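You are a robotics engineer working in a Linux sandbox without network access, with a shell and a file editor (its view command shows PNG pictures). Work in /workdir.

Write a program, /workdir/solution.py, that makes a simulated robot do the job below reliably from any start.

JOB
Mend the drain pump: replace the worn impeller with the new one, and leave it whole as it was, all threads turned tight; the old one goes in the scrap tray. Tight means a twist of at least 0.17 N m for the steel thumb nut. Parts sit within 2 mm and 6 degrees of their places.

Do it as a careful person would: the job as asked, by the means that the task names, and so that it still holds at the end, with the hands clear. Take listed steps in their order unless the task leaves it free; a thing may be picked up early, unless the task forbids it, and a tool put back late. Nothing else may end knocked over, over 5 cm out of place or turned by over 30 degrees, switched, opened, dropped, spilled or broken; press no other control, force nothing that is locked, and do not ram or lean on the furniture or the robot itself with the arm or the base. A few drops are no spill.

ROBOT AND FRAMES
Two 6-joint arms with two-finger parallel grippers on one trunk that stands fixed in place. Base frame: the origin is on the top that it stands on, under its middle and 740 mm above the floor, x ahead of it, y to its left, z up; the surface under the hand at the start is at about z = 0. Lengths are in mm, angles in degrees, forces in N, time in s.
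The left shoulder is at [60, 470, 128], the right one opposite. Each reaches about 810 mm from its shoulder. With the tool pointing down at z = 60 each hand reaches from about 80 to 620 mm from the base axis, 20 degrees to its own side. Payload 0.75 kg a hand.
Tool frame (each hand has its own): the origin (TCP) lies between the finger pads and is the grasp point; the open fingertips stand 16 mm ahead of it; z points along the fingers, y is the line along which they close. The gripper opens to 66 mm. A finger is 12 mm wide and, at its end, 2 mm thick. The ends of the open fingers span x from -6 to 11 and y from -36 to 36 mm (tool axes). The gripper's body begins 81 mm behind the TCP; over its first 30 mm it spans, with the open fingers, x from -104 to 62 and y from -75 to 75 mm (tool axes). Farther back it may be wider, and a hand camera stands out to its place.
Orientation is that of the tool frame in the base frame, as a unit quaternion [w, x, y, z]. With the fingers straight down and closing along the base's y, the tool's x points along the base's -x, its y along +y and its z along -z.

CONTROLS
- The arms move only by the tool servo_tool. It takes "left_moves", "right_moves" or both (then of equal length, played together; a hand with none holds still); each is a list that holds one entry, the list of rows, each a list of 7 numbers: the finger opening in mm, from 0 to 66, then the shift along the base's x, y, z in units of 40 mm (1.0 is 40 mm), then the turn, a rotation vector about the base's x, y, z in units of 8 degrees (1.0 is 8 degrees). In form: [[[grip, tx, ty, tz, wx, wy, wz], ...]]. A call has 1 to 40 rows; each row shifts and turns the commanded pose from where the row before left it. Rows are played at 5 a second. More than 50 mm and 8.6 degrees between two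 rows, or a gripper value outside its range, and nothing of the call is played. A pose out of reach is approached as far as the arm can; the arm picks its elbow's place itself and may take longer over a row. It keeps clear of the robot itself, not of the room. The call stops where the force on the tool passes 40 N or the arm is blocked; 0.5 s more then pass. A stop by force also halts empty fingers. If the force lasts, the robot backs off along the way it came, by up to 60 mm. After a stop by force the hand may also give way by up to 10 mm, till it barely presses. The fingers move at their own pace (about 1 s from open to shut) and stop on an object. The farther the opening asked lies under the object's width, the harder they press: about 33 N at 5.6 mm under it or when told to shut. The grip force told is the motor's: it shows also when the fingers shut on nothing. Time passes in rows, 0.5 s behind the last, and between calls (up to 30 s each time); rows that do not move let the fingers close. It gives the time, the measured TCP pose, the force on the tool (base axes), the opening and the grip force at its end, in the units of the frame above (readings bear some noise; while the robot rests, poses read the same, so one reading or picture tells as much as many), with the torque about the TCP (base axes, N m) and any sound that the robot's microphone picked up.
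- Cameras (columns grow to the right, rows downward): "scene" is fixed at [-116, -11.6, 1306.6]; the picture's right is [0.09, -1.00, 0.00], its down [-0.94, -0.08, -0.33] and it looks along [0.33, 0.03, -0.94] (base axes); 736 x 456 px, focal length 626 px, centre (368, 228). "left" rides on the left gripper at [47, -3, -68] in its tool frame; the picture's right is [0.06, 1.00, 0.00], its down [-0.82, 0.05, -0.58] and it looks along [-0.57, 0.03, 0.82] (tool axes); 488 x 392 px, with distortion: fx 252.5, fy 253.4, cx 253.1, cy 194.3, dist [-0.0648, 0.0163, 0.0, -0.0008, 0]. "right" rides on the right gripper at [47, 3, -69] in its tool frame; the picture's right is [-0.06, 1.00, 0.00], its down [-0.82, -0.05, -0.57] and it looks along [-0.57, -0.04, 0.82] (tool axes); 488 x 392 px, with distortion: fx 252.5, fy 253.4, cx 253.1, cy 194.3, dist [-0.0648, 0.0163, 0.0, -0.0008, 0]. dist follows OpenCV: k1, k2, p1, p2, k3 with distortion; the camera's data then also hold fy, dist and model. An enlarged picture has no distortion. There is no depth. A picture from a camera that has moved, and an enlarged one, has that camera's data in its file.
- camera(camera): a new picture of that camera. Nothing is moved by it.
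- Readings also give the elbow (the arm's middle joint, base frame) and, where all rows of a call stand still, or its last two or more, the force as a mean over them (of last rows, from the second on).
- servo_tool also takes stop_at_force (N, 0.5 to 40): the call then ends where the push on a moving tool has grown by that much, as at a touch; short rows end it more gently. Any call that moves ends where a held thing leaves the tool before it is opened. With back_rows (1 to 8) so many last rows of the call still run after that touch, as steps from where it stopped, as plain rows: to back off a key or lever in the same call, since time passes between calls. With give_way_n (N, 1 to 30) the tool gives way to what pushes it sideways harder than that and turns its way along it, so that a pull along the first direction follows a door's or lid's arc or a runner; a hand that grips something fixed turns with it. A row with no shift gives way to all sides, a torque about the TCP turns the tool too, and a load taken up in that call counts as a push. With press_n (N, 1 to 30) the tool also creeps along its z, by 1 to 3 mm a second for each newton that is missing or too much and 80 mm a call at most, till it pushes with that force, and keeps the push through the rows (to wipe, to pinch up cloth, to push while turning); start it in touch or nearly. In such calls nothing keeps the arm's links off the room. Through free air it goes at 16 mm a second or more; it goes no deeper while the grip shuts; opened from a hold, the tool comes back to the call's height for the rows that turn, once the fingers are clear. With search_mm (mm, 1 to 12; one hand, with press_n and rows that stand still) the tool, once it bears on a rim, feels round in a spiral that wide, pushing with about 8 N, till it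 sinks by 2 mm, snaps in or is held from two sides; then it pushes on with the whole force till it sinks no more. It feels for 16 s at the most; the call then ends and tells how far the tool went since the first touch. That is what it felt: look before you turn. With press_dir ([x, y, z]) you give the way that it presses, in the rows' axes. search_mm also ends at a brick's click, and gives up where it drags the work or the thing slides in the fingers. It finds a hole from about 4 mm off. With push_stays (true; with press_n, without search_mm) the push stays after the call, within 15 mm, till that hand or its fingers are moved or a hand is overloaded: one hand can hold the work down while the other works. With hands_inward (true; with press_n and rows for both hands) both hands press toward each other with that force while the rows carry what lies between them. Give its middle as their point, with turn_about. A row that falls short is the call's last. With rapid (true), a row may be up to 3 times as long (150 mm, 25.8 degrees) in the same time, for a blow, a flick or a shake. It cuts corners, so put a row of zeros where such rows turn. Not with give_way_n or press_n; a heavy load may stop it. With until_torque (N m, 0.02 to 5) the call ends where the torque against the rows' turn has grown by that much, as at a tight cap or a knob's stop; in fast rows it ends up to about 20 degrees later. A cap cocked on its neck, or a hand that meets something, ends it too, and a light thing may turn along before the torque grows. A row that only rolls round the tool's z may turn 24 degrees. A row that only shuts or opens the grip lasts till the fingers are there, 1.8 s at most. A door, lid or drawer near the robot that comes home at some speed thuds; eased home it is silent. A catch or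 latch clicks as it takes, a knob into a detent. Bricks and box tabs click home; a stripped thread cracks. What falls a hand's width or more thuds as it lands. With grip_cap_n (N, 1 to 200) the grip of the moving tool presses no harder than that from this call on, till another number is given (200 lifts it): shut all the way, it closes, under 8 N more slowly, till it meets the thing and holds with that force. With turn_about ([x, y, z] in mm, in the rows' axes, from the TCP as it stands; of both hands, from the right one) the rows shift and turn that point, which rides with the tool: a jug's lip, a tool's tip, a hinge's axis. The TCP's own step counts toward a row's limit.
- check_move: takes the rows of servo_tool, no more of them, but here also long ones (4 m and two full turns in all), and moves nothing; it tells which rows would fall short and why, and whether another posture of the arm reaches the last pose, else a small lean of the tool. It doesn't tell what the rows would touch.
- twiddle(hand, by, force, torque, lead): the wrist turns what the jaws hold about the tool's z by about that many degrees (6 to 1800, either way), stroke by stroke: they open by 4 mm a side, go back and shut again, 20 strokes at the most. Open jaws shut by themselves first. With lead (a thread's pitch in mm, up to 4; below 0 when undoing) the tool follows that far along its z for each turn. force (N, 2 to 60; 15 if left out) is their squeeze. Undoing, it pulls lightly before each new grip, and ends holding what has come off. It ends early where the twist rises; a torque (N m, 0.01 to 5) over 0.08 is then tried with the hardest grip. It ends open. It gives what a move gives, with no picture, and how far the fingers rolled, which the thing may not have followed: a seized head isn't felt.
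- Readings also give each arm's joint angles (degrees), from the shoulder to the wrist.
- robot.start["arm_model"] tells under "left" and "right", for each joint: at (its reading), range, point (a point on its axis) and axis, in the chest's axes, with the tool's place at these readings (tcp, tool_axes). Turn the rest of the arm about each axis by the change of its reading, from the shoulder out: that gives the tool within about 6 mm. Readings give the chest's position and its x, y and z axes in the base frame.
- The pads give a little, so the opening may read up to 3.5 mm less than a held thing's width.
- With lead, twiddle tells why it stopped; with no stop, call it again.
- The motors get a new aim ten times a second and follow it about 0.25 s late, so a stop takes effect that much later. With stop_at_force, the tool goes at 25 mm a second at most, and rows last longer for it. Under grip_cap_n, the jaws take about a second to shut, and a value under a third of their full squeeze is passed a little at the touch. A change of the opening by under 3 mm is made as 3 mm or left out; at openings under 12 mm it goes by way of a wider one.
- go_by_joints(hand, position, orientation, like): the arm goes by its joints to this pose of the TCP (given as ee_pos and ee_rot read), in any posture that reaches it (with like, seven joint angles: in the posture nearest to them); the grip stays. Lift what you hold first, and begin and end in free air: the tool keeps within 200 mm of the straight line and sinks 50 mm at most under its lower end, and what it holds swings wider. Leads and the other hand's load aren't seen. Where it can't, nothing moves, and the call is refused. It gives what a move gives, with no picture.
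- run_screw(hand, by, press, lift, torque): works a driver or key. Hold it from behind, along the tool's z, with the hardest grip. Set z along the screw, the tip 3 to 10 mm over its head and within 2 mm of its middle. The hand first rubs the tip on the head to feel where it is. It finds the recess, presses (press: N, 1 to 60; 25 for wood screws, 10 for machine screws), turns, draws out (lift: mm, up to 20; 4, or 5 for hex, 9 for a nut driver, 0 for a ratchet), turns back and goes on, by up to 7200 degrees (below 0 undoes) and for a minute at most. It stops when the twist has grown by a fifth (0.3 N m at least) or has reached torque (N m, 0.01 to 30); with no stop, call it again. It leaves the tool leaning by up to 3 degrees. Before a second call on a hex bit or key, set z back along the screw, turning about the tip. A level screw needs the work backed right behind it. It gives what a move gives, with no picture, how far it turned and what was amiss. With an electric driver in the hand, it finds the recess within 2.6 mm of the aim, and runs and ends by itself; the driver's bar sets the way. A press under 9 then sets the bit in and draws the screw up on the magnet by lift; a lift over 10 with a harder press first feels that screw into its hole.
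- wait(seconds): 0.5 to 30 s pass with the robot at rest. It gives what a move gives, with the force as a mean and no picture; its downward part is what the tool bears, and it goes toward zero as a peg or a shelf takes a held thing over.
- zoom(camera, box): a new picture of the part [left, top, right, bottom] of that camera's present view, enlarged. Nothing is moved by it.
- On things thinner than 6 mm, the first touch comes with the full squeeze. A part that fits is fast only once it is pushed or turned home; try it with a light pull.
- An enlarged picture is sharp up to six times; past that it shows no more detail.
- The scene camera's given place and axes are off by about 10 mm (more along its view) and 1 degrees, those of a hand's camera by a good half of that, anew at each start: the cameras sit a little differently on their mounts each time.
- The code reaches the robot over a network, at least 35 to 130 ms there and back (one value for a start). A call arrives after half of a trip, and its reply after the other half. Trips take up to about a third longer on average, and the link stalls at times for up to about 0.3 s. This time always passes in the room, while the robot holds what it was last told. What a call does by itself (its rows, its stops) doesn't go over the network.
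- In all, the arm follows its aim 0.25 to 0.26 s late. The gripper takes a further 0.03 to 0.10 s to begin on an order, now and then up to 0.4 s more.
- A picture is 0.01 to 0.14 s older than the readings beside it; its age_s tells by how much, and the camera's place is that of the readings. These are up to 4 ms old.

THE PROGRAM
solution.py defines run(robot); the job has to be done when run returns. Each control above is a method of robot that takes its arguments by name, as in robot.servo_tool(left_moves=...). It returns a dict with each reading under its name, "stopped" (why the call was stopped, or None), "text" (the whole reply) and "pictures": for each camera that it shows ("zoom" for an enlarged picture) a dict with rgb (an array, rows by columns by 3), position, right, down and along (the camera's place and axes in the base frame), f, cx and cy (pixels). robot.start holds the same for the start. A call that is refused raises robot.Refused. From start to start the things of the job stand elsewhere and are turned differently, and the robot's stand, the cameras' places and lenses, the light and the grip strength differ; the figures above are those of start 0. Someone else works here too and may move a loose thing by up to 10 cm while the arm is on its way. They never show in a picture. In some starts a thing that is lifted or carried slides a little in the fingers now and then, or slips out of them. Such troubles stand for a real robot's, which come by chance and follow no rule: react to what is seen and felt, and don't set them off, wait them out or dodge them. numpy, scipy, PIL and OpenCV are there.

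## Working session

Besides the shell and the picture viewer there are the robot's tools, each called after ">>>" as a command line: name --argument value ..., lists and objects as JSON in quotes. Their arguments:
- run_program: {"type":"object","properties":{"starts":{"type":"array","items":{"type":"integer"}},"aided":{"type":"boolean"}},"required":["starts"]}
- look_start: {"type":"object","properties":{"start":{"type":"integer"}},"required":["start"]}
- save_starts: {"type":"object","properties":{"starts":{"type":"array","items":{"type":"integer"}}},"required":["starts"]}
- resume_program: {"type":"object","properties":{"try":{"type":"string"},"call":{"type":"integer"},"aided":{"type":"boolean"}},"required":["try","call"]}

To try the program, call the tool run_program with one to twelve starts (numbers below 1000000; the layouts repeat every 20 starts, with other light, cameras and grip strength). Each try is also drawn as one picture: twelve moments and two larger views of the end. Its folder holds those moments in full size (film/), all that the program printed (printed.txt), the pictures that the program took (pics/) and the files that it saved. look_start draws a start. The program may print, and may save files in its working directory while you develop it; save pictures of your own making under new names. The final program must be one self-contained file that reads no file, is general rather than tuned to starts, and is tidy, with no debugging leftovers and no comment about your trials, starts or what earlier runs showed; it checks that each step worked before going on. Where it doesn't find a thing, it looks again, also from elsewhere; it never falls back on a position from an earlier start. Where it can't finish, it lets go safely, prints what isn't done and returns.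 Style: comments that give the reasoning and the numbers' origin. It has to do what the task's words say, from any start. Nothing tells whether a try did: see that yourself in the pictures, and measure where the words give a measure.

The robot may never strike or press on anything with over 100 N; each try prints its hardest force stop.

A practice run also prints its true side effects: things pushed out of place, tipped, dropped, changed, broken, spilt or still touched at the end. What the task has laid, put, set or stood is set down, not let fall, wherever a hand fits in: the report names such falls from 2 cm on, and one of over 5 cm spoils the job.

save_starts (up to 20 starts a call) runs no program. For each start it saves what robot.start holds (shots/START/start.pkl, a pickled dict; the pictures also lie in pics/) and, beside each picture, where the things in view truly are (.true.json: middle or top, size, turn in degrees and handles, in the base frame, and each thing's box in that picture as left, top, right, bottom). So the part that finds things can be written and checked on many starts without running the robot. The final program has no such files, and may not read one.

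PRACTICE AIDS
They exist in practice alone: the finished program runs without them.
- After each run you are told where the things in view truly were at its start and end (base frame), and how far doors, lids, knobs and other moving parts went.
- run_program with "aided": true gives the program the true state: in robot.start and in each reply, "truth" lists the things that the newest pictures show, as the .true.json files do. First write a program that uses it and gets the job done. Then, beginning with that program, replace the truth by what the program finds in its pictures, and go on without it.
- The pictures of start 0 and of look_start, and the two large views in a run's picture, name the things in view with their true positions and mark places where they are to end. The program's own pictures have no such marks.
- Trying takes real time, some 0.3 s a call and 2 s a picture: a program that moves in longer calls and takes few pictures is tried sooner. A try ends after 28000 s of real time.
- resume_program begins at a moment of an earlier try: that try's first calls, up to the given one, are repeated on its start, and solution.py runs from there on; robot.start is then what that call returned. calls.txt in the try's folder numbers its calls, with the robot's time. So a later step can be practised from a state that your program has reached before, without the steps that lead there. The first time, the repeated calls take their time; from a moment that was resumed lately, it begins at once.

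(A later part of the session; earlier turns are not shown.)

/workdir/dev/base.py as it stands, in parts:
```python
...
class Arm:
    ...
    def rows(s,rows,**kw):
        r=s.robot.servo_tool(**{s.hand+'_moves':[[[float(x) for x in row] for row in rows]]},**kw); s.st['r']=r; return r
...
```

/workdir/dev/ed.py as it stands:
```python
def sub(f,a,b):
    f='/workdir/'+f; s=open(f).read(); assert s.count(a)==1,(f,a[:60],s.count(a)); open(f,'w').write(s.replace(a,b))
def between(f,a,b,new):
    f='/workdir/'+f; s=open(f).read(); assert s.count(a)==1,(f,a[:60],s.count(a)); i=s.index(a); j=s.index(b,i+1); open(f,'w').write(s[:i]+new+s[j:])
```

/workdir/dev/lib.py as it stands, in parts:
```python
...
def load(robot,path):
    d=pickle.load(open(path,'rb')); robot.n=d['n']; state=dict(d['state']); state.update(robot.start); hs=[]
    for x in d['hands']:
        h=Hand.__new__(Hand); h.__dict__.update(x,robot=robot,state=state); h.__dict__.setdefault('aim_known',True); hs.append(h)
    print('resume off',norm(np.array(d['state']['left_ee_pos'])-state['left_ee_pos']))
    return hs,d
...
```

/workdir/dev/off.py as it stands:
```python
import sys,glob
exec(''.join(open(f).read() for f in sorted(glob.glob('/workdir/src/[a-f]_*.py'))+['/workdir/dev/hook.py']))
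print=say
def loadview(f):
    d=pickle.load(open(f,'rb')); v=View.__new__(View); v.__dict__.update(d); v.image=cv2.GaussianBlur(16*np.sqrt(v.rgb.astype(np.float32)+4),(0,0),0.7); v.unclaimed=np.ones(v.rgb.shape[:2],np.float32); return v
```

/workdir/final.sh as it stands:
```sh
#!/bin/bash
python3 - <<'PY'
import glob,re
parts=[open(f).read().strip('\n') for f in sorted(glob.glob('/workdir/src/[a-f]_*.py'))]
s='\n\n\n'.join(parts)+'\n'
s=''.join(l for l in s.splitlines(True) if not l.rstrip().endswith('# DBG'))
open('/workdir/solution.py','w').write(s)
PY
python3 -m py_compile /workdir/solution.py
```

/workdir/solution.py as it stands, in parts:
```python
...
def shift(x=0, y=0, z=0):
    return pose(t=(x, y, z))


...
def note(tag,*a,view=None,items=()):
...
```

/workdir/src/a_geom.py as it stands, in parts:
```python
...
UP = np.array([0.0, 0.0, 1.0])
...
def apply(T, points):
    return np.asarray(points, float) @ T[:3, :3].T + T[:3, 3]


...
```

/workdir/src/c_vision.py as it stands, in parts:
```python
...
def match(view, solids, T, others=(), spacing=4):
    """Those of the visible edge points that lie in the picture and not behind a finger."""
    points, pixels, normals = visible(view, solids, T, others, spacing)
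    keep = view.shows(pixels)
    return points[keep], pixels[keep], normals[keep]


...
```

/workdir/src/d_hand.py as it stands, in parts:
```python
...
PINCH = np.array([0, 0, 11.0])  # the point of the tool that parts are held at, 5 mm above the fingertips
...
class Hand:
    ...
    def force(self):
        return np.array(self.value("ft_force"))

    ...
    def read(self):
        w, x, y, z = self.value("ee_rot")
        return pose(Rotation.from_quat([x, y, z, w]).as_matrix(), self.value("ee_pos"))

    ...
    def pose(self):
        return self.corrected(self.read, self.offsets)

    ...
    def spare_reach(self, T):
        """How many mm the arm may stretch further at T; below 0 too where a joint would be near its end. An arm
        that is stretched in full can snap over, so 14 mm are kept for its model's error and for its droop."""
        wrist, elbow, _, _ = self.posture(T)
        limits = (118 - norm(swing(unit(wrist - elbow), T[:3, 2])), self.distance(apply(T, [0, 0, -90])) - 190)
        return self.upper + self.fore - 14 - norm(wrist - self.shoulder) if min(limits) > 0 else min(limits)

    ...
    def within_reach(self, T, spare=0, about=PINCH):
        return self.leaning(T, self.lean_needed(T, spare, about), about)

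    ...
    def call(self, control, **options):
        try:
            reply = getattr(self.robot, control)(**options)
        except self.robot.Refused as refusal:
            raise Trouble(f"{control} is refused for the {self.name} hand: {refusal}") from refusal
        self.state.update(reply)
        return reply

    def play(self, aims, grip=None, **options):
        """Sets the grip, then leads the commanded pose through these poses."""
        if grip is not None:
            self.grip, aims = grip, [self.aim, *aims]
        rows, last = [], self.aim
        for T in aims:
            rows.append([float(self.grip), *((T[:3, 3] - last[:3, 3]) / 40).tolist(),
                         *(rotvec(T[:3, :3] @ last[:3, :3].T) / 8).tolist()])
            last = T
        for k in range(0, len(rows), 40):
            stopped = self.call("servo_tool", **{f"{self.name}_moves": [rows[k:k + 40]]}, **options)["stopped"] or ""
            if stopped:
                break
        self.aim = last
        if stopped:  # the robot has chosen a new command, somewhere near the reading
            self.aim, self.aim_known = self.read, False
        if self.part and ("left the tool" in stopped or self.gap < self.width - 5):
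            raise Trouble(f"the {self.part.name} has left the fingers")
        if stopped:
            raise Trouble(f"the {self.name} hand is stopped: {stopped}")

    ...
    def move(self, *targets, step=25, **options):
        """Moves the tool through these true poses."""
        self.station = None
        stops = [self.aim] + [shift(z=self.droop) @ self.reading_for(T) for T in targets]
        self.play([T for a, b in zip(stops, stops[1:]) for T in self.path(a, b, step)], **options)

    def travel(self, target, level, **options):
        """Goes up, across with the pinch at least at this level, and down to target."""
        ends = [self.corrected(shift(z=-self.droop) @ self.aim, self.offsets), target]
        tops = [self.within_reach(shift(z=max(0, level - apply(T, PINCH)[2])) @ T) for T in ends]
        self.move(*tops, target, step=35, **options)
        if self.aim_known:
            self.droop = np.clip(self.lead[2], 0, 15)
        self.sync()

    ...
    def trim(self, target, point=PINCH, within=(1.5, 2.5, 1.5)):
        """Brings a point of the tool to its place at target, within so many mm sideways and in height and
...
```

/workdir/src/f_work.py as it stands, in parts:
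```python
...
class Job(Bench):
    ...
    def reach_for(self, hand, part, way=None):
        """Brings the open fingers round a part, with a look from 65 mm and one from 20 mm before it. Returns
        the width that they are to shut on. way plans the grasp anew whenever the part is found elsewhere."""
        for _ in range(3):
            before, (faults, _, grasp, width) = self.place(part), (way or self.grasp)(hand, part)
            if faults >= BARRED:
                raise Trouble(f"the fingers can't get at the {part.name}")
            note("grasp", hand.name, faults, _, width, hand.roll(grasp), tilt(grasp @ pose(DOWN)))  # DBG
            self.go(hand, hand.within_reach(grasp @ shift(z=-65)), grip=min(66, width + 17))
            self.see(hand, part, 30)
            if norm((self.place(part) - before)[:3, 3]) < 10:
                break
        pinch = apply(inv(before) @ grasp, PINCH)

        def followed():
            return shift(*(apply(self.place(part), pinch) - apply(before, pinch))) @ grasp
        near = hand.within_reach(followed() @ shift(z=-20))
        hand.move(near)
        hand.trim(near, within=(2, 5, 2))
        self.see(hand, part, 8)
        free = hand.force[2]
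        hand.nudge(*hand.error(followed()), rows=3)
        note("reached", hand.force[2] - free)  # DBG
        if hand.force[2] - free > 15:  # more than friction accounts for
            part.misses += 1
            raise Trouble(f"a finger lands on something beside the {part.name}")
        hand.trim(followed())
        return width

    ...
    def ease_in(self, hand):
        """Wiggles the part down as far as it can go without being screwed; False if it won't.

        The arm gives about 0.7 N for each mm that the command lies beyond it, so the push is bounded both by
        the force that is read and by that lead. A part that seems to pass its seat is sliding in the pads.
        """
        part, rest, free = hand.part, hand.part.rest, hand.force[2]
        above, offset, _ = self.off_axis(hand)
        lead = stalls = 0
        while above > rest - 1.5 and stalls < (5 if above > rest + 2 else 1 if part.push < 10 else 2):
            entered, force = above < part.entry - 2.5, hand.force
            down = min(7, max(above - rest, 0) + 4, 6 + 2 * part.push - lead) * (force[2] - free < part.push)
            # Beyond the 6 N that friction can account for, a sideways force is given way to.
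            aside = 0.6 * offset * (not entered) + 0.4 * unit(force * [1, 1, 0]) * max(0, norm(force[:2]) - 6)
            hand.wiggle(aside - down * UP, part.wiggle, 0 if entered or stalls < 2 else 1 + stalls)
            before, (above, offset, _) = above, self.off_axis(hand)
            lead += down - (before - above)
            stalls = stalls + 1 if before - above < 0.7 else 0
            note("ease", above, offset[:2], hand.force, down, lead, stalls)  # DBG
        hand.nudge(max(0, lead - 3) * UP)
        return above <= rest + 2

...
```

```bash
cd /workdir && cat > /tmp/t.py <<'EOF'
exec(open('/workdir/dev/off.py').read())
d='/workdir/runs/047_start55'
ck=pickle.load(open(d+'/ck_0.pkl','rb')); h=ck['hands'][1]
for n in ('0409','0415','0439','0465','0468'):
    v=pickle.load(open(d+'/v/%s_loose.pkl'%n,'rb')); T=v['pose']@inv(h['mount'])
    print(n,'pinch',apply(T,PINCH).round(1),'read',v['read'][:3,3].round(1),'z',T[:3,2].round(2),'part',apply(v['poses'][0],35*UP).round(1))
print(h['shoulder'],h['offsets'])
for k in (8,9):
    c=pickle.load(open(d+'/ck_%d.pkl'%k,'rb')); print(k,c['hands'][1]['droop'],c['hands'][1]['aim'][:3,3],c['state']['right_ee_pos'],c['state']['right_joint angles'],c['state']['right_ft_force'])
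EOF
python3 /tmp/t.py; sed -n '266,300p' runs/047_start55/log.txt | cut -c1-250 | grep -v "TRUE\| tray "; ls runs/047_start55/pics | awk '$0>="405" && $0<"445"' | head -30
```

```text
0409 pinch [ 503.8 -308.6   73.7] read [ 505.8 -311.2   84.2] z [-0.01 -0.15 -0.99] part [ 523.  -290.3   35.9]
0415 pinch [ 525.1 -298.6   54.6] read [ 526.5 -301.8   64.6] z [ 0.   -0.08 -1.  ] part [ 523.1 -294.9   36.2]
0439 pinch [ 513.8 -291.1   79.4] read [ 513.9 -294.1   89.5] z [ 0.13 -0.06 -0.99] part [ 536.8 -270.8   35.8]
0465 pinch [ 528.3 -267.4   91. ] read [ 529.4 -271.1  100.6] z [ 0.04 -0.04 -1.  ] part [ 535.1 -271.3   35.4]
0468 pinch [ 533.4 -270.5   57.9] read [ 534.  -274.    67.5] z [ 0.06 -0.03 -1.  ] part [ 535.7 -271.3   36. ]
[  60.  -470.   127.9] [-0.72 -0.14 -0.19  3.16  0.06  2.07]
8 8.15530551502151 [413.99  -9.45 151.6 ] [395.23 -33.36 109.67] [53.5, 59.5, 0.0, 15.3, -3.2, 113.0, -2.4] [-2.2, -3.3, -0.4]
9 13.357379118458084 [396.22 -28.29 183.32] [400.41 -30.32 158.68] [54.5, 47.8, 0.0, 28.7, -6.4, 102.9, 110.9] [3.4, 5.0, 0.7]
=== STAGE 8 put_on cover 407 559
407 559 grasp right 0.0 0 29 -114.6 4.0
409 565 loose cover 0.92 [ 523.08 -290.44    0.92] [ 0.05 -0.51 -0.26] 0.25
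414 571 trim 4 [-1.96  7.94  1.02] [0.8  0.05 1.06]
415 571 loose cover 0.27 [ 523.02 -294.94    1.2 ] [-0.06 -4.5   0.29] 0.11
MISHAP 415 the cover is not where it was do>put_on>fetch>take>reach_for>see
Looking again, as the cover is not where it was.
420 581 found 0.9 [393.84 -30.51  29.7 ] [395.08 -28.87  -0.31] -114.59 0.32
428 592 plan [ 364. -256.    0.] ['left', 'right', 'right', 'right', 'right', 'right']
430 596 pump 0.91 [-0.07 -0.51  0.06] [ 0.09  0.   -0.22]
430 596 fitted cover 0.48 [0.45 0.56 0.8 ] 0.53
433 600 seek cover [ 537.33 -276.49    0.  ] [ 536.8  -270.41   24.55] 0.12 0.43 370 [(0, 370), (0, 360), (30, 180), (10, 150), (30, 150)]
437 611 seek cover [ 536.8  -270.41    0.65] [ 536.6  -270.95   24.26] 0.12 0.2 730 [(0, 730), (0, 720), (0, 290), (25, 130), (25, -80)]
437 611 seek cover [ 536.8  -270.41    0.65] [ 536.6  -270.95   24.26] 0.12 0.2 730 [(0, 730), (0, 720), (0, 290), (25, 130), (25, -80)]
437 611 grasp right 0.0 0 29 -45.51 4.0
439 624 loose cover 0.9 [ 536.84 -270.73    0.81] [0.24 0.22 0.45] 0.08
   [440 servo_tool] stopped in row 2 (right hand): the force on the tool passed its limit at 40 N (the readings are from after the stop); the commanded pose is now the measured one
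MISHAP 440 the right hand is stopped: stopped in row 2 (right hand): the force on the tool passed its limit at 40 N (the readings are from after the stop); the commanded pose is now the measured one do>put_on>fetch>take>reach_for>move>play
Looking again, as the right hand is stopped: stopped in row 2 (right hand): the force on the tool passed its limit at 40 N (the readings are from after the stop); the commanded pose is now the measured one.
446 635 found 0.91 [395.01 -29.22  30.06] [394.72 -29.22  -0.75] -114.61 0.29
406_zoom.json
406_zoom.png
408_zoom.json
408_zoom.png
409_zoom.json
409_zoom.png
421_zoom.json
421_zoom.png
423_zoom.json
423_zoom.png
426_zoom.json
426_zoom.png
430_zoom.json
430_zoom.png
432_zoom.json
432_zoom.png
433_zoom.json
433_zoom.png
```

```bash
cd /workdir && cat > /tmp/t.py <<'EOF'
exec(open('/workdir/dev/off.py').read())
out=[]
for f in sorted(glob.glob('/workdir/runs/04[247]_*/ck_*.pkl')):
    c=pickle.load(open(f,'rb'))
    for h in c['hands']:
        lead=h['aim'][:3,3]-c['state'][h['name']+'_ee_pos']
        out.append((norm(lead-8*UP),f[-26:],h['name'],lead.round(0),h['station'],c['state'][h['name']+'_joint angles'][3],round(h['droop'])))
out.sort(key=lambda o:-o[0]); print(len(out))
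for o in out[:24]: print(*o[1:])
print(np.percentile([o[0] for o in out if o[4] is None],[50,80,90,95]),np.percentile([o[0] for o in out if o[4] is not None],[50,80,90,95,99]))
EOF
python3 /tmp/t.py; cat runs/04[0-7]_*/log.txt 2>/dev/null| grep "^   \[" | sed 's/^ *\[[0-9]* //; s/[-0-9.]\+/N/g' | cut -c1-200 | sort | uniq -c | sort -rn | head -12
```

```text
516
/runs/047_start55/ck_8.pkl right [19. 24. 42.] None 15.3 8
runs/042_start55/ck_11.pkl right [11. 14. 29.] None 65.6 15
/runs/042_start55/ck_8.pkl right [ 8. 12. 29.] None 21.1 8
runs/044_start115/ck_9.pkl right [-0. 18. 24.] None 29.2 3
uns/044_start115/ck_11.pkl right [ 6. 19. 18.] None 68.1 15
/runs/042_start55/ck_9.pkl right [ 6. 12. 25.] None 46.3 13
runs/047_start55/ck_11.pkl right [ 2.  3. 26.] None 65.8 12
uns/044_start115/ck_10.pkl left [ 3. -6. 24.] None 38.0 13
/runs/042_start55/ck_5.pkl right [ 7.  4. 23.] None 70.3 4
/runs/047_start55/ck_9.pkl right [-4.  2. 25.] None 28.7 13
runs/044_start55/ck_10.pkl left [ 1. -6. 24.] None 37.3 15
uns/047_start204/ck_10.pkl right [ 3.  5. 23.] None 59.3 10
/runs/044_start75/ck_4.pkl right [ 8.  3. 21.] None 72.5 2
runs/044_start55/ck_11.pkl right [ 2.  4. 23.] None 68.1 9
runs/044_start44/ck_10.pkl right [ 0.  3. 24.] None 60.4 8
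runs/044_start44/ck_11.pkl right [ 2.  2. 23.] None 66.4 9
/runs/042_start47/ck_4.pkl right [ 8. -2. 21.] None 65.3 1
uns/044_start115/ck_10.pkl right [ 2. 14.  3.] 15 92.1 8
/runs/044_start55/ck_8.pkl right [-3.  4. 23.] None 29.2 9
runs/047_start44/ck_11.pkl right [ 2.  3. 23.] None 65.8 13
/runs/047_start55/ck_4.pkl right [ 8.  5. 20.] None 72.5 2
runs/042_start75/ck_11.pkl right [-2.  6. 22.] None 66.1 10
/runs/044_start44/ck_5.pkl right [-1.  9. 20.] None 54.0 0
runs/042_start43/ck_11.pkl left [ 4.  0. 22.] None 72.1 11
[ 8.57 11.9  14.31 15.95] [ 4.43  6.35  7.38  8.74 11.29]
     10 servo_tool] stopped in row N (right hand): the held thing left the tool; the commanded pose is now the measured one
     10 servo_tool] stopped in row N (left hand): the held thing left the tool; the commanded pose is now the measured one
     10 servo_tool] right hand out of reach, approached as far as the arm can: row N (row N: the arm is stretched; short by N mm and N degrees)
      7 servo_tool] stopped in row N (left hand): the force on the tool passed its limit at N N (the readings are from after the stop); the commanded pose is now the measured one
      5 servo_tool] left hand out of reach, approached as far as the arm can: row N (row N: joint N at its end (N is at the shoulder); short by N mm and N degrees)
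      5 servo_tool] heard: thud
      3 servo_tool] stopped in row N (right hand): the force on the tool passed its limit at N N (the readings are from after the stop); the commanded pose is now the measured one
      3 servo_tool] right hand out of reach, approached as far as the arm can: row N (row N: the arm would meet the robot's body; short by N mm and N degrees)
      1 servo_tool] stopped in row N (left hand): the arm was blocked; the commanded pose is now the measured one
      1 servo_tool] right hand out of reach, approached as far as the arm can: row N (row N: the arm can't take that pose from this posture; short by N mm and N degrees)
      1 servo_tool] right hand out of reach, approached as far as the arm can: row N (row N: joint N at its end (N is at the shoulder); short by N mm and N degrees)
      1 servo_tool] left hand out of reach, approached as far as the arm can: row N (row N: the arm can't take that pose from this posture; short by N mm and N degrees)
```

```bash
cd /workdir && grep -H "out of reach" runs/04[0-7]_*/log.txt | cut -c6-210; sed -n '244,266p' runs/047_start55/log.txt | cut -c1-200 | grep -v "TRUE\| tray "; grep -n "aim_known" -r src
```

```text
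040_start107/log.txt:   [518 servo_tool] right hand out of reach, approached as far as the arm can: row 14 (row 14: the arm would meet the robot's body; short by 14.0 mm and 3.0 degrees)
040_start107/log.txt:   [522 servo_tool] right hand out of reach, approached as far as the arm can: row 1 (row 1: the arm would meet the robot's body; short by 5.0 mm and 5.0 degrees)
040_start107/log.txt:   [525 servo_tool] right hand out of reach, approached as far as the arm can: row 2 (row 2: the arm would meet the robot's body; short by 34.0 mm and 4.0 degrees)
040_start107/log.txt:   [533 servo_tool] right hand out of reach, approached as far as the arm can: row 3 (row 3: joint 4 at its end (1 is at the shoulder); short by 7.0 mm and 4.0 degrees)
040_start107/log.txt:   [539 servo_tool] right hand out of reach, approached as far as the arm can: row 9 (row 9: the arm can't take that pose from this posture; short by 4.0 mm and 2.0 degrees)
040_start111/log.txt:   [43 servo_tool] left hand out of reach, approached as far as the arm can: row 7 (row 7: the arm can't take that pose from this posture; short by 16.0 mm and 5.0 degrees)
040_start111/log.txt:   [46 servo_tool] left hand out of reach, approached as far as the arm can: row 2 (row 2: joint 5 at its end (1 is at the shoulder); short by 4.0 mm and 2.0 degrees)
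040_start111/log.txt:   [53 servo_tool] left hand out of reach, approached as far as the arm can: row 2 (row 2: joint 5 at its end (1 is at the shoulder); short by 34.0 mm and 3.0 degrees)
040_start111/log.txt:   [68 servo_tool] left hand out of reach, approached as far as the arm can: row 15 (row 15: joint 4 at its end (1 is at the shoulder); short by 3.0 mm and 6.0 degrees)
040_start111/log.txt:   [70 servo_tool] left hand out of reach, approached as far as the arm can: row 4 (row 4: joint 4 at its end (1 is at the shoulder); short by 9.0 mm and 6.0 degrees)
040_start111/log.txt:   [86 servo_tool] left hand out of reach, approached as far as the arm can: row 3 (row 3: joint 4 at its end (1 is at the shoulder); short by 23.0 mm and 3.0 degrees) | stopped in row
040_start111/log.txt:   [89 servo_tool] left hand out of reach, approached as far as the arm can: row 2 (row 2: joint 6 at its end (1 is at the shoulder); short by 11.0 mm and 2.0 degrees)
042_start55/log.txt:   [400 servo_tool] right hand out of reach, approached as far as the arm can: row 1 (row 1: the arm is stretched; short by 4.0 mm and 0.0 degrees)
042_start55/log.txt:   [403 servo_tool] right hand out of reach, approached as far as the arm can: row 1 (row 1: the arm is stretched; short by 4.0 mm and 0.0 degrees)
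044_start115/log.txt:   [576 servo_tool] right hand out of reach, approached as far as the arm can: row 1 (row 1: the arm is stretched; short by 7.0 mm and 2.0 degrees)
044_start115/log.txt:   [578 servo_tool] right hand out of reach, approached as far as the arm can: row 1 (row 1: the arm is stretched; short by 3.0 mm and 1.0 degrees)
044_start115/log.txt:   [580 servo_tool] right hand out of reach, approached as far as the arm can: row 1 (row 1: the arm is stretched; short by 5.0 mm and 0.0 degrees)
044_start115/log.txt:   [582 servo_tool] right hand out of reach, approached as far as the arm can: row 1 (row 1: the arm is stretched; short by 5.0 mm and 0.0 degrees)
044_start115/log.txt:   [584 servo_tool] right hand out of reach, approached as far as the arm can: row 1 (row 1: the arm is stretched; short by 5.0 mm and 0.0 degrees)
047_start55/log.txt:   [398 servo_tool] right hand out of reach, approached as far as the arm can: row 1 (row 1: the arm is stretched; short by 3.0 mm and 0.0 degrees)
047_start55/log.txt:   [400 servo_tool] right hand out of reach, approached as far as the arm can: row 1 (row 1: the arm is stretched; short by 5.0 mm and 0.0 degrees)
047_start55/log.txt:   [406 servo_tool] right hand out of reach, approached as far as the arm can: row 2 (row 2: the arm is stretched; short by 8.0 mm and 0.0 degrees)
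374 526 ease 0.17 [-1.26 -0.48] [-0.1  0.1  9.2] 4.76 17.17 2
378 530 pump 0.9 [-0.58 -0.96  0.04] [ 0.01  0.02 -0.19]
378 530 fitted new impeller 0.91 [ 0.04 -0.04  0.95] 0.05
CKPT 7 378
=== STAGE 7 put_on strainer 378 530
378 530 grasp right 0.0 0 39 0.0 0.0
380 533 loose strainer 0.99 [ 175.41 -144.28   -1.38] [-0.06  0.2  -0.88] 0.19
382 535 loose strainer 0.86 [ 175.71 -144.32   -0.89] [ 0.3  -0.04  0.49] 0.16
383 536 reached 0.4
384 538 gripped -0.4
386 540 held 0.77 [0.31 0.07 9.73] [ 0.47 -5.77  0.  ]
388 543 pump 0.85 [ 0.24  0.15 -0.23] [-0.06 -0.01 -0.02]
389 543 held 0.79 [ 0.47 -0.09 10.56] [ 0.16 -7.79  0.  ]
   [398 servo_tool] right hand out of reach, approached as far as the arm can: row 1 (row 1: the arm is stretched; short by 3.0 mm and 0.0 degrees)
   [400 servo_tool] right hand out of reach, approached as far as the arm can: row 1 (row 1: the arm is stretched; short by 5.0 mm and 0.0 degrees)
401 553 lined 11 2.44 [0.98 2.16 0.  ] [-0.62  0.39  0.06] [-2.9 -3.3 -0.6]
402 554 ease 0.66 [-0.01  1.77] [2.9 5.3 4.1] 7 -2.07 0
403 556 ease 0.13 [0.24 1.84] [1.1 0.6 6.7] 4.66 2.06 1
   [406 servo_tool] right hand out of reach, approached as far as the arm can: row 2 (row 2: the arm is stretched; short by 8.0 mm and 0.0 degrees)
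407 559 pump 0.89 [-0.6  -1.05 -0.19] [ 0.   -0.02  0.1 ]
407 559 fitted strainer 0.95 [ 0.02  0.51 -0.49] 0.22
CKPT 8 407
=== STAGE 8 put_on cover 407 559
src/d_hand.py:47:        self.aim, self.aim_known = pose(DOWN, self.read[:3, 3]), False  # the command, from which the rows count
src/d_hand.py:197:            self.aim, self.aim_known = self.read, False
src/d_hand.py:208:        if astray or not self.aim_known:
src/d_hand.py:214:            self.aim_known = True
src/d_hand.py:236:        if self.aim_known:
```

```bash
cd /workdir && python3 - <<'EOF'
import re,glob,numpy as np
for d in sorted(glob.glob('runs/047_*')):
    S=[]
    for l in open(d+'/log.txt'):
        m=re.match(r'(\d+) \d+ stroke (\S+) (\S+) \[\s*(\S+)\s+(\S+)\s*\] (\S+)',l)
        if m: S.append([float(x) for x in m.groups()]+[0])
        m=re.match(r'\d+ \d+ turn (\S+) (\S+)',l)
        if m and S and not S[-1][-1]: S[-1][-1]=float(m.group(2))
    print(d[-8:],' '.join('%d%s%s%s'%(np.hypot(s[3],s[4]),'+-'[s[1]<0],'*'*(s[5]>0)+'*'*(s[5]>4),'' if s[6]>22.2 else '!%.1f'%s[6]) for s in S))
EOF
grep -h MISHAP runs/04[24]_*/log.txt | grep -c "run_down\|unscrew"; grep -h " turn [-0-9][0-9][0-9][0-9]* " runs/04[24]_*/log.txt | wc -l;  grep -h MISHAP runs/04[24]_*/log.txt | grep "run_down\|unscrew" | sed 's/; the commanded.*one//' | cut -c1-170
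```

```text
start204 0- 5- 6-* 9-* 9-* 11-* 12- 14- 8-*!22.1 8-* 7-* 8-* 8-* 9-* 10- 11- 13+ 14+ 14+** 12+* 12+* 14+** 20+ 22+ 23+** 20+** 18+** 15+**
start207 0- 2- 3- 6-* 8-* 9-* 9- 11- 3- 4- 3- 3- 4- 3- 3- 3- 18+ 20+ 21+** 20+** 18+** 17+** 17+** 13+ 14+** 14+** 13+** 13+**
start208 0- 1- 0- 1- 0- 1- 1- 1- 0-!22.1 1- 0- 1- 1- 1- 1- 1- 1+ 1+ 1+ 1+ 1+ 1+ 0+ 1+ 1+ 1+ 1+ 1+ 1+
_start44 0- 4- 6-* 8-* 11-* 11-* 12- 15- 8-* 8-* 8-* 8-* 8-* 8-* 7- 8- 19+ 19+ 21+** 19+** 19+** 19+**!0.0 18+** 24+ 26+ 26+** 23+** 18+** 15+**
_start47 1- 0- 0- 2- 3- 2- 2- 2- 1-!22.1 1- 3- 2- 4- 5- 5- 5- 5+ 5+ 5+ 5+ 5+ 5+ 5+ 12+ 12+ 13+** 12+* 12+* 13+**
_start55 0- 0- 0- 1- 0- 1- 2- 4- 5- 4- 4- 4- 4- 4- 4- 5- 6+ 6+ 7+* 7+* 7+* 8+* 5+ 5+ 5+ 5+ 3+ 3+
11
423
MISHAP 107 the right hand is stopped: stopped in row 8 (right hand): the held thing left the tool do>set_aside>unscrew>turn>spin>spin>play
MISHAP 441 the left hand is stopped: stopped in row 13 (left hand): the held thing left the tool do>screw_on>run_down>turn>spin>spin>play
MISHAP 71 the left hand is stopped: stopped in row 7 (left hand): the held thing left the tool do>set_aside>unscrew>turn>spin>spin>play
MISHAP 113 the left hand is stopped: stopped in row 6 (left hand): the held thing left the tool do>set_aside>unscrew>turn>spin>spin>play
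MISHAP 159 the left hand is stopped: stopped in row 6 (left hand): the held thing left the tool do>set_aside>unscrew>turn>spin>spin>play
MISHAP 200 the fingers miss a thumb nut do>set_aside>unscrew>take_hold
MISHAP 98 the left hand is stopped: stopped in row 14 (left hand): the held thing left the tool do>set_aside>unscrew>turn>spin>spin>play
MISHAP 131 the fingers miss a thumb nut do>set_aside>unscrew>take_hold
MISHAP 165 the left hand is stopped: stopped in row 5 (left hand): the held thing left the tool do>set_aside>unscrew>turn>spin>spin>play
MISHAP 578 the fingers miss a thumb nut do>screw_on>run_down>take_hold
MISHAP 513 the fingers miss a thumb nut do>screw_on>run_down>take_hold
```

```bash
cd /workdir && cat > /tmp/e2.py <<'EOF'
exec(open('/workdir/dev/ed.py').read())
sub('src/d_hand.py','''            stopped = self.call("servo_tool", **{f"{self.name}_moves": [rows[k:k + 40]]}, **options)["stopped"] or ""
            if stopped:
''','''            reply = self.call("servo_tool", **{f"{self.name}_moves": [rows[k:k + 40]]}, **options)
            stopped = reply["stopped"] or ""
            self.aim_known &= "out of reach" not in reply["text"]  # rows count on from where one fell short
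            if stopped:
''')
sub('src/d_hand.py','''        if astray or not self.aim_known:
''','''        if astray or not self.aim_known and self.spare_reach(self.aim) > -10:
''')
sub('src/d_hand.py','''        """Goes up, across with the pinch at least at this level, and down to target."""
''','''        """Goes up, across with the pinch at least at this level, and down to target."""
        if not self.aim_known and norm(self.lead - self.droop * UP) > 15:  # more than friction accounts for
            note("resync", self.lead)  # DBG
            self.aim = pose(self.aim[:3, :3], self.read[:3, 3] + self.droop * UP)
''')
sub('src/f_work.py','''        near = hand.within_reach(followed() @ shift(z=-20))
        hand.move(near)
''','''        far, near = (hand.within_reach(followed() @ shift(z=-back)) for back in (65, 20))
        hand.trim(far, within=(7, 15, 9))  # the fingers are 8.5 mm wider than the part on each side
        hand.move(near)
''')
sub('src/f_work.py','''            entered, force = above < part.entry - 2.5, hand.force
            down = min(7, max(above - rest, 0) + 4, 6 + 2 * part.push - lead) * (force[2] - free < part.push)
''','''            entered, force = above < part.entry - 2.5, hand.force
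            pushing = force[2] - free >= part.push
            if pushing and above < rest:
                break
            down = min(7, max(above - rest, 0) + 4, 6 + 2 * part.push - lead) * (not pushing)
''')
EOF
python3 /tmp/e2.py && sed -n 1,60p src/e_job.py | grep -n "push\|seated" ; grep -n "def seated" -A4 src/e_job.py; ./final.sh; awk 'length>120' solution.py; python3 -m pyflakes solution.py 2>&1 | head; time python3 dev/t17.py 2>&1 | tail -25 | cut -c1-200
```

```text
25:    push: float = 5  # and with how many N at the most
44:    def seated(self):
44:    def seated(self):
45-        """Home, or for a nut at least on its thread and not on top of its stud."""
46-        return self.fitted and self.rise <= 1.6 * self.rest
47-
48-    def middle(self, T):
python3.13: No module named pyflakes
0 2s Lth Rth Rco Rst Rwo | Lne Rne Rst Rco (roll 0) Lth Rth  pole 208 shoulder 358
1 3s Rth Rth Rco Rst Rwo | Lne Rne/7 Rst Rco (roll -0) Rth Rth  pole 181 shoulder 316
2 2s Lth Rth Lco Lst Lwo Rwo | Lne Lst Lco (roll -0) Lth Rth  pole 208 shoulder 372
3 2s Lth Lth Lco Lst Lwo Rwo | Lne Lst Lco (roll 0) Lth Lth  pole 208 shoulder 326
4 2s Rth Rth Rco Rst Rwo | Lne Rne Rst Rco (roll 0) Rth Rth  pole 198 shoulder 331
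5 2s Lth Rth Rco Rst Rwo | Lne Rne Rst Rco (roll -0) Lth Rth  pole 192 shoulder 346
6 2s Lth Lth Lco Lst Lwo Rwo | Lne Lst Lco (roll 0) Lth Lth  pole 213 shoulder 294
7 2s Rth Rth Rco Rst Rwo | Lne Rne Rst Rco (roll -0) Rth Rth  pole 208 shoulder 269
8 2s Lth Lth Lco Lst Rwo | Lne Lst Lco (roll -0) Lth Lth  pole 249 shoulder 316
9 2s Lth Lth Lco Lst Lwo Rwo | Lne Lst Lco (roll 0) Lth Lth  pole 193 shoulder 300
10 5s Rth Rth Rco Rst Rwo | Lne Rne/7 Rst Rco (roll 0) Rth Rth  pole 193 shoulder 305
11 2s Lth Lth Lco Lst Lwo Rwo | Lne Lst Lco (roll -0) Lth Lth  pole 208 shoulder 331
12 2s Lth Lth Lco Lst Lwo Rwo | Lne Lst Lco (roll 0) Lth Lth  pole 193 shoulder 297
13 3s Rth Rth Rco Rst Rwo | Lne Rne Rst Rco (roll -0) Rth Rth  pole 161 shoulder 340
14 2s Lth Lth Lco Lst Rwo | Lne Lst Lco (roll -0) Lth Lth  pole 227 shoulder 297
15 2s Lth Rth Rco Rst Rwo | Lne Rne Rst Rco (roll 0) Lth Rth  pole 208 shoulder 382
16 2s Lth Rth Lco Lst Lwo Rwo | Lne Lst Lco (roll 0) Lth Rth  pole 209 shoulder 358
17 1s Lth Rth Lco Lst Lwo Rwo | Lne Lst Lco (roll -0) Lth Rth  pole 208 shoulder 316
18 2s Lth Lth Lco Lst Lwo Rwo | Lne Lst Lco (roll -0) Lth Lth  pole 208 shoulder 300
19 1s Lth Lth Lco Lst Lwo Rwo | Lne Lst Lco (roll 0) Lth Lth  pole 198 shoulder 341
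real	0m12.810s
user	0m24.289s
sys	0m0.257s
```

```bash
cd /workdir && python3 - <<'EOF'
import ast,collections,re
src=open('solution.py').read(); t=ast.parse(src)
defs=[];uses=collections.Counter()
for n in ast.walk(t):
    if isinstance(n,(ast.FunctionDef,ast.ClassDef)): defs.append(n.name)
    if isinstance(n,ast.Name):
        if isinstance(n.ctx,ast.Load): uses[n.id]+=1
        else: defs.append(n.id)
    if isinstance(n,ast.Attribute):
        if isinstance(n.ctx,ast.Load): uses[n.attr]+=1
        else: defs.append(n.attr)
print('unused',sorted({d for d in defs if not uses[d]}))
# per-function unused locals / args
for f in ast.walk(t):
    if isinstance(f,ast.FunctionDef):
        st={n.id for n in ast.walk(f) if isinstance(n,ast.Name) and not isinstance(n.ctx,ast.Load)}|{a.arg for a in f.args.args}
        ld={n.id for n in ast.walk(f) if isinstance(n,ast.Name) and isinstance(n.ctx,ast.Load)}
        u=st-ld-{'_','self'}
        if u: print(f.name,u)
EOF
grep -n -i "trial\|\bstarts\b\|earlier\|showed\|debug\|DBG\|truth\|note(\|open(\|pickle" solution.py; grep -n "print(" solution.py | cut -c1-140; wc -l solution.py; md5sum solution.py; cp solution.py old/final2.py; cp -r src old/src13
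```

```text
unused ['_', '__init__', '__post_init__', 'run']
1687:        straight pull would lift the pump, so it is twisted off. The pump starts to tip at 8 N: a part that
1802:                        print(f"A thumb nut is tightened to {hand.twist - friction:.2f} N m.")
1909:                print(f"Looking again, as {trouble}.")
1917:                print(f"While standing down, {trouble}.")
1939:        print("The pump is mended.")
1941:        print(f"Giving up, as {trouble}.")
1942:        print("Not done:", "; ".join(words.format(part.name) for words, _, part in to_do) + ".")
1944 solution.py
081b70eaba19442a99b0ec5083ff0c40  solution.py
```

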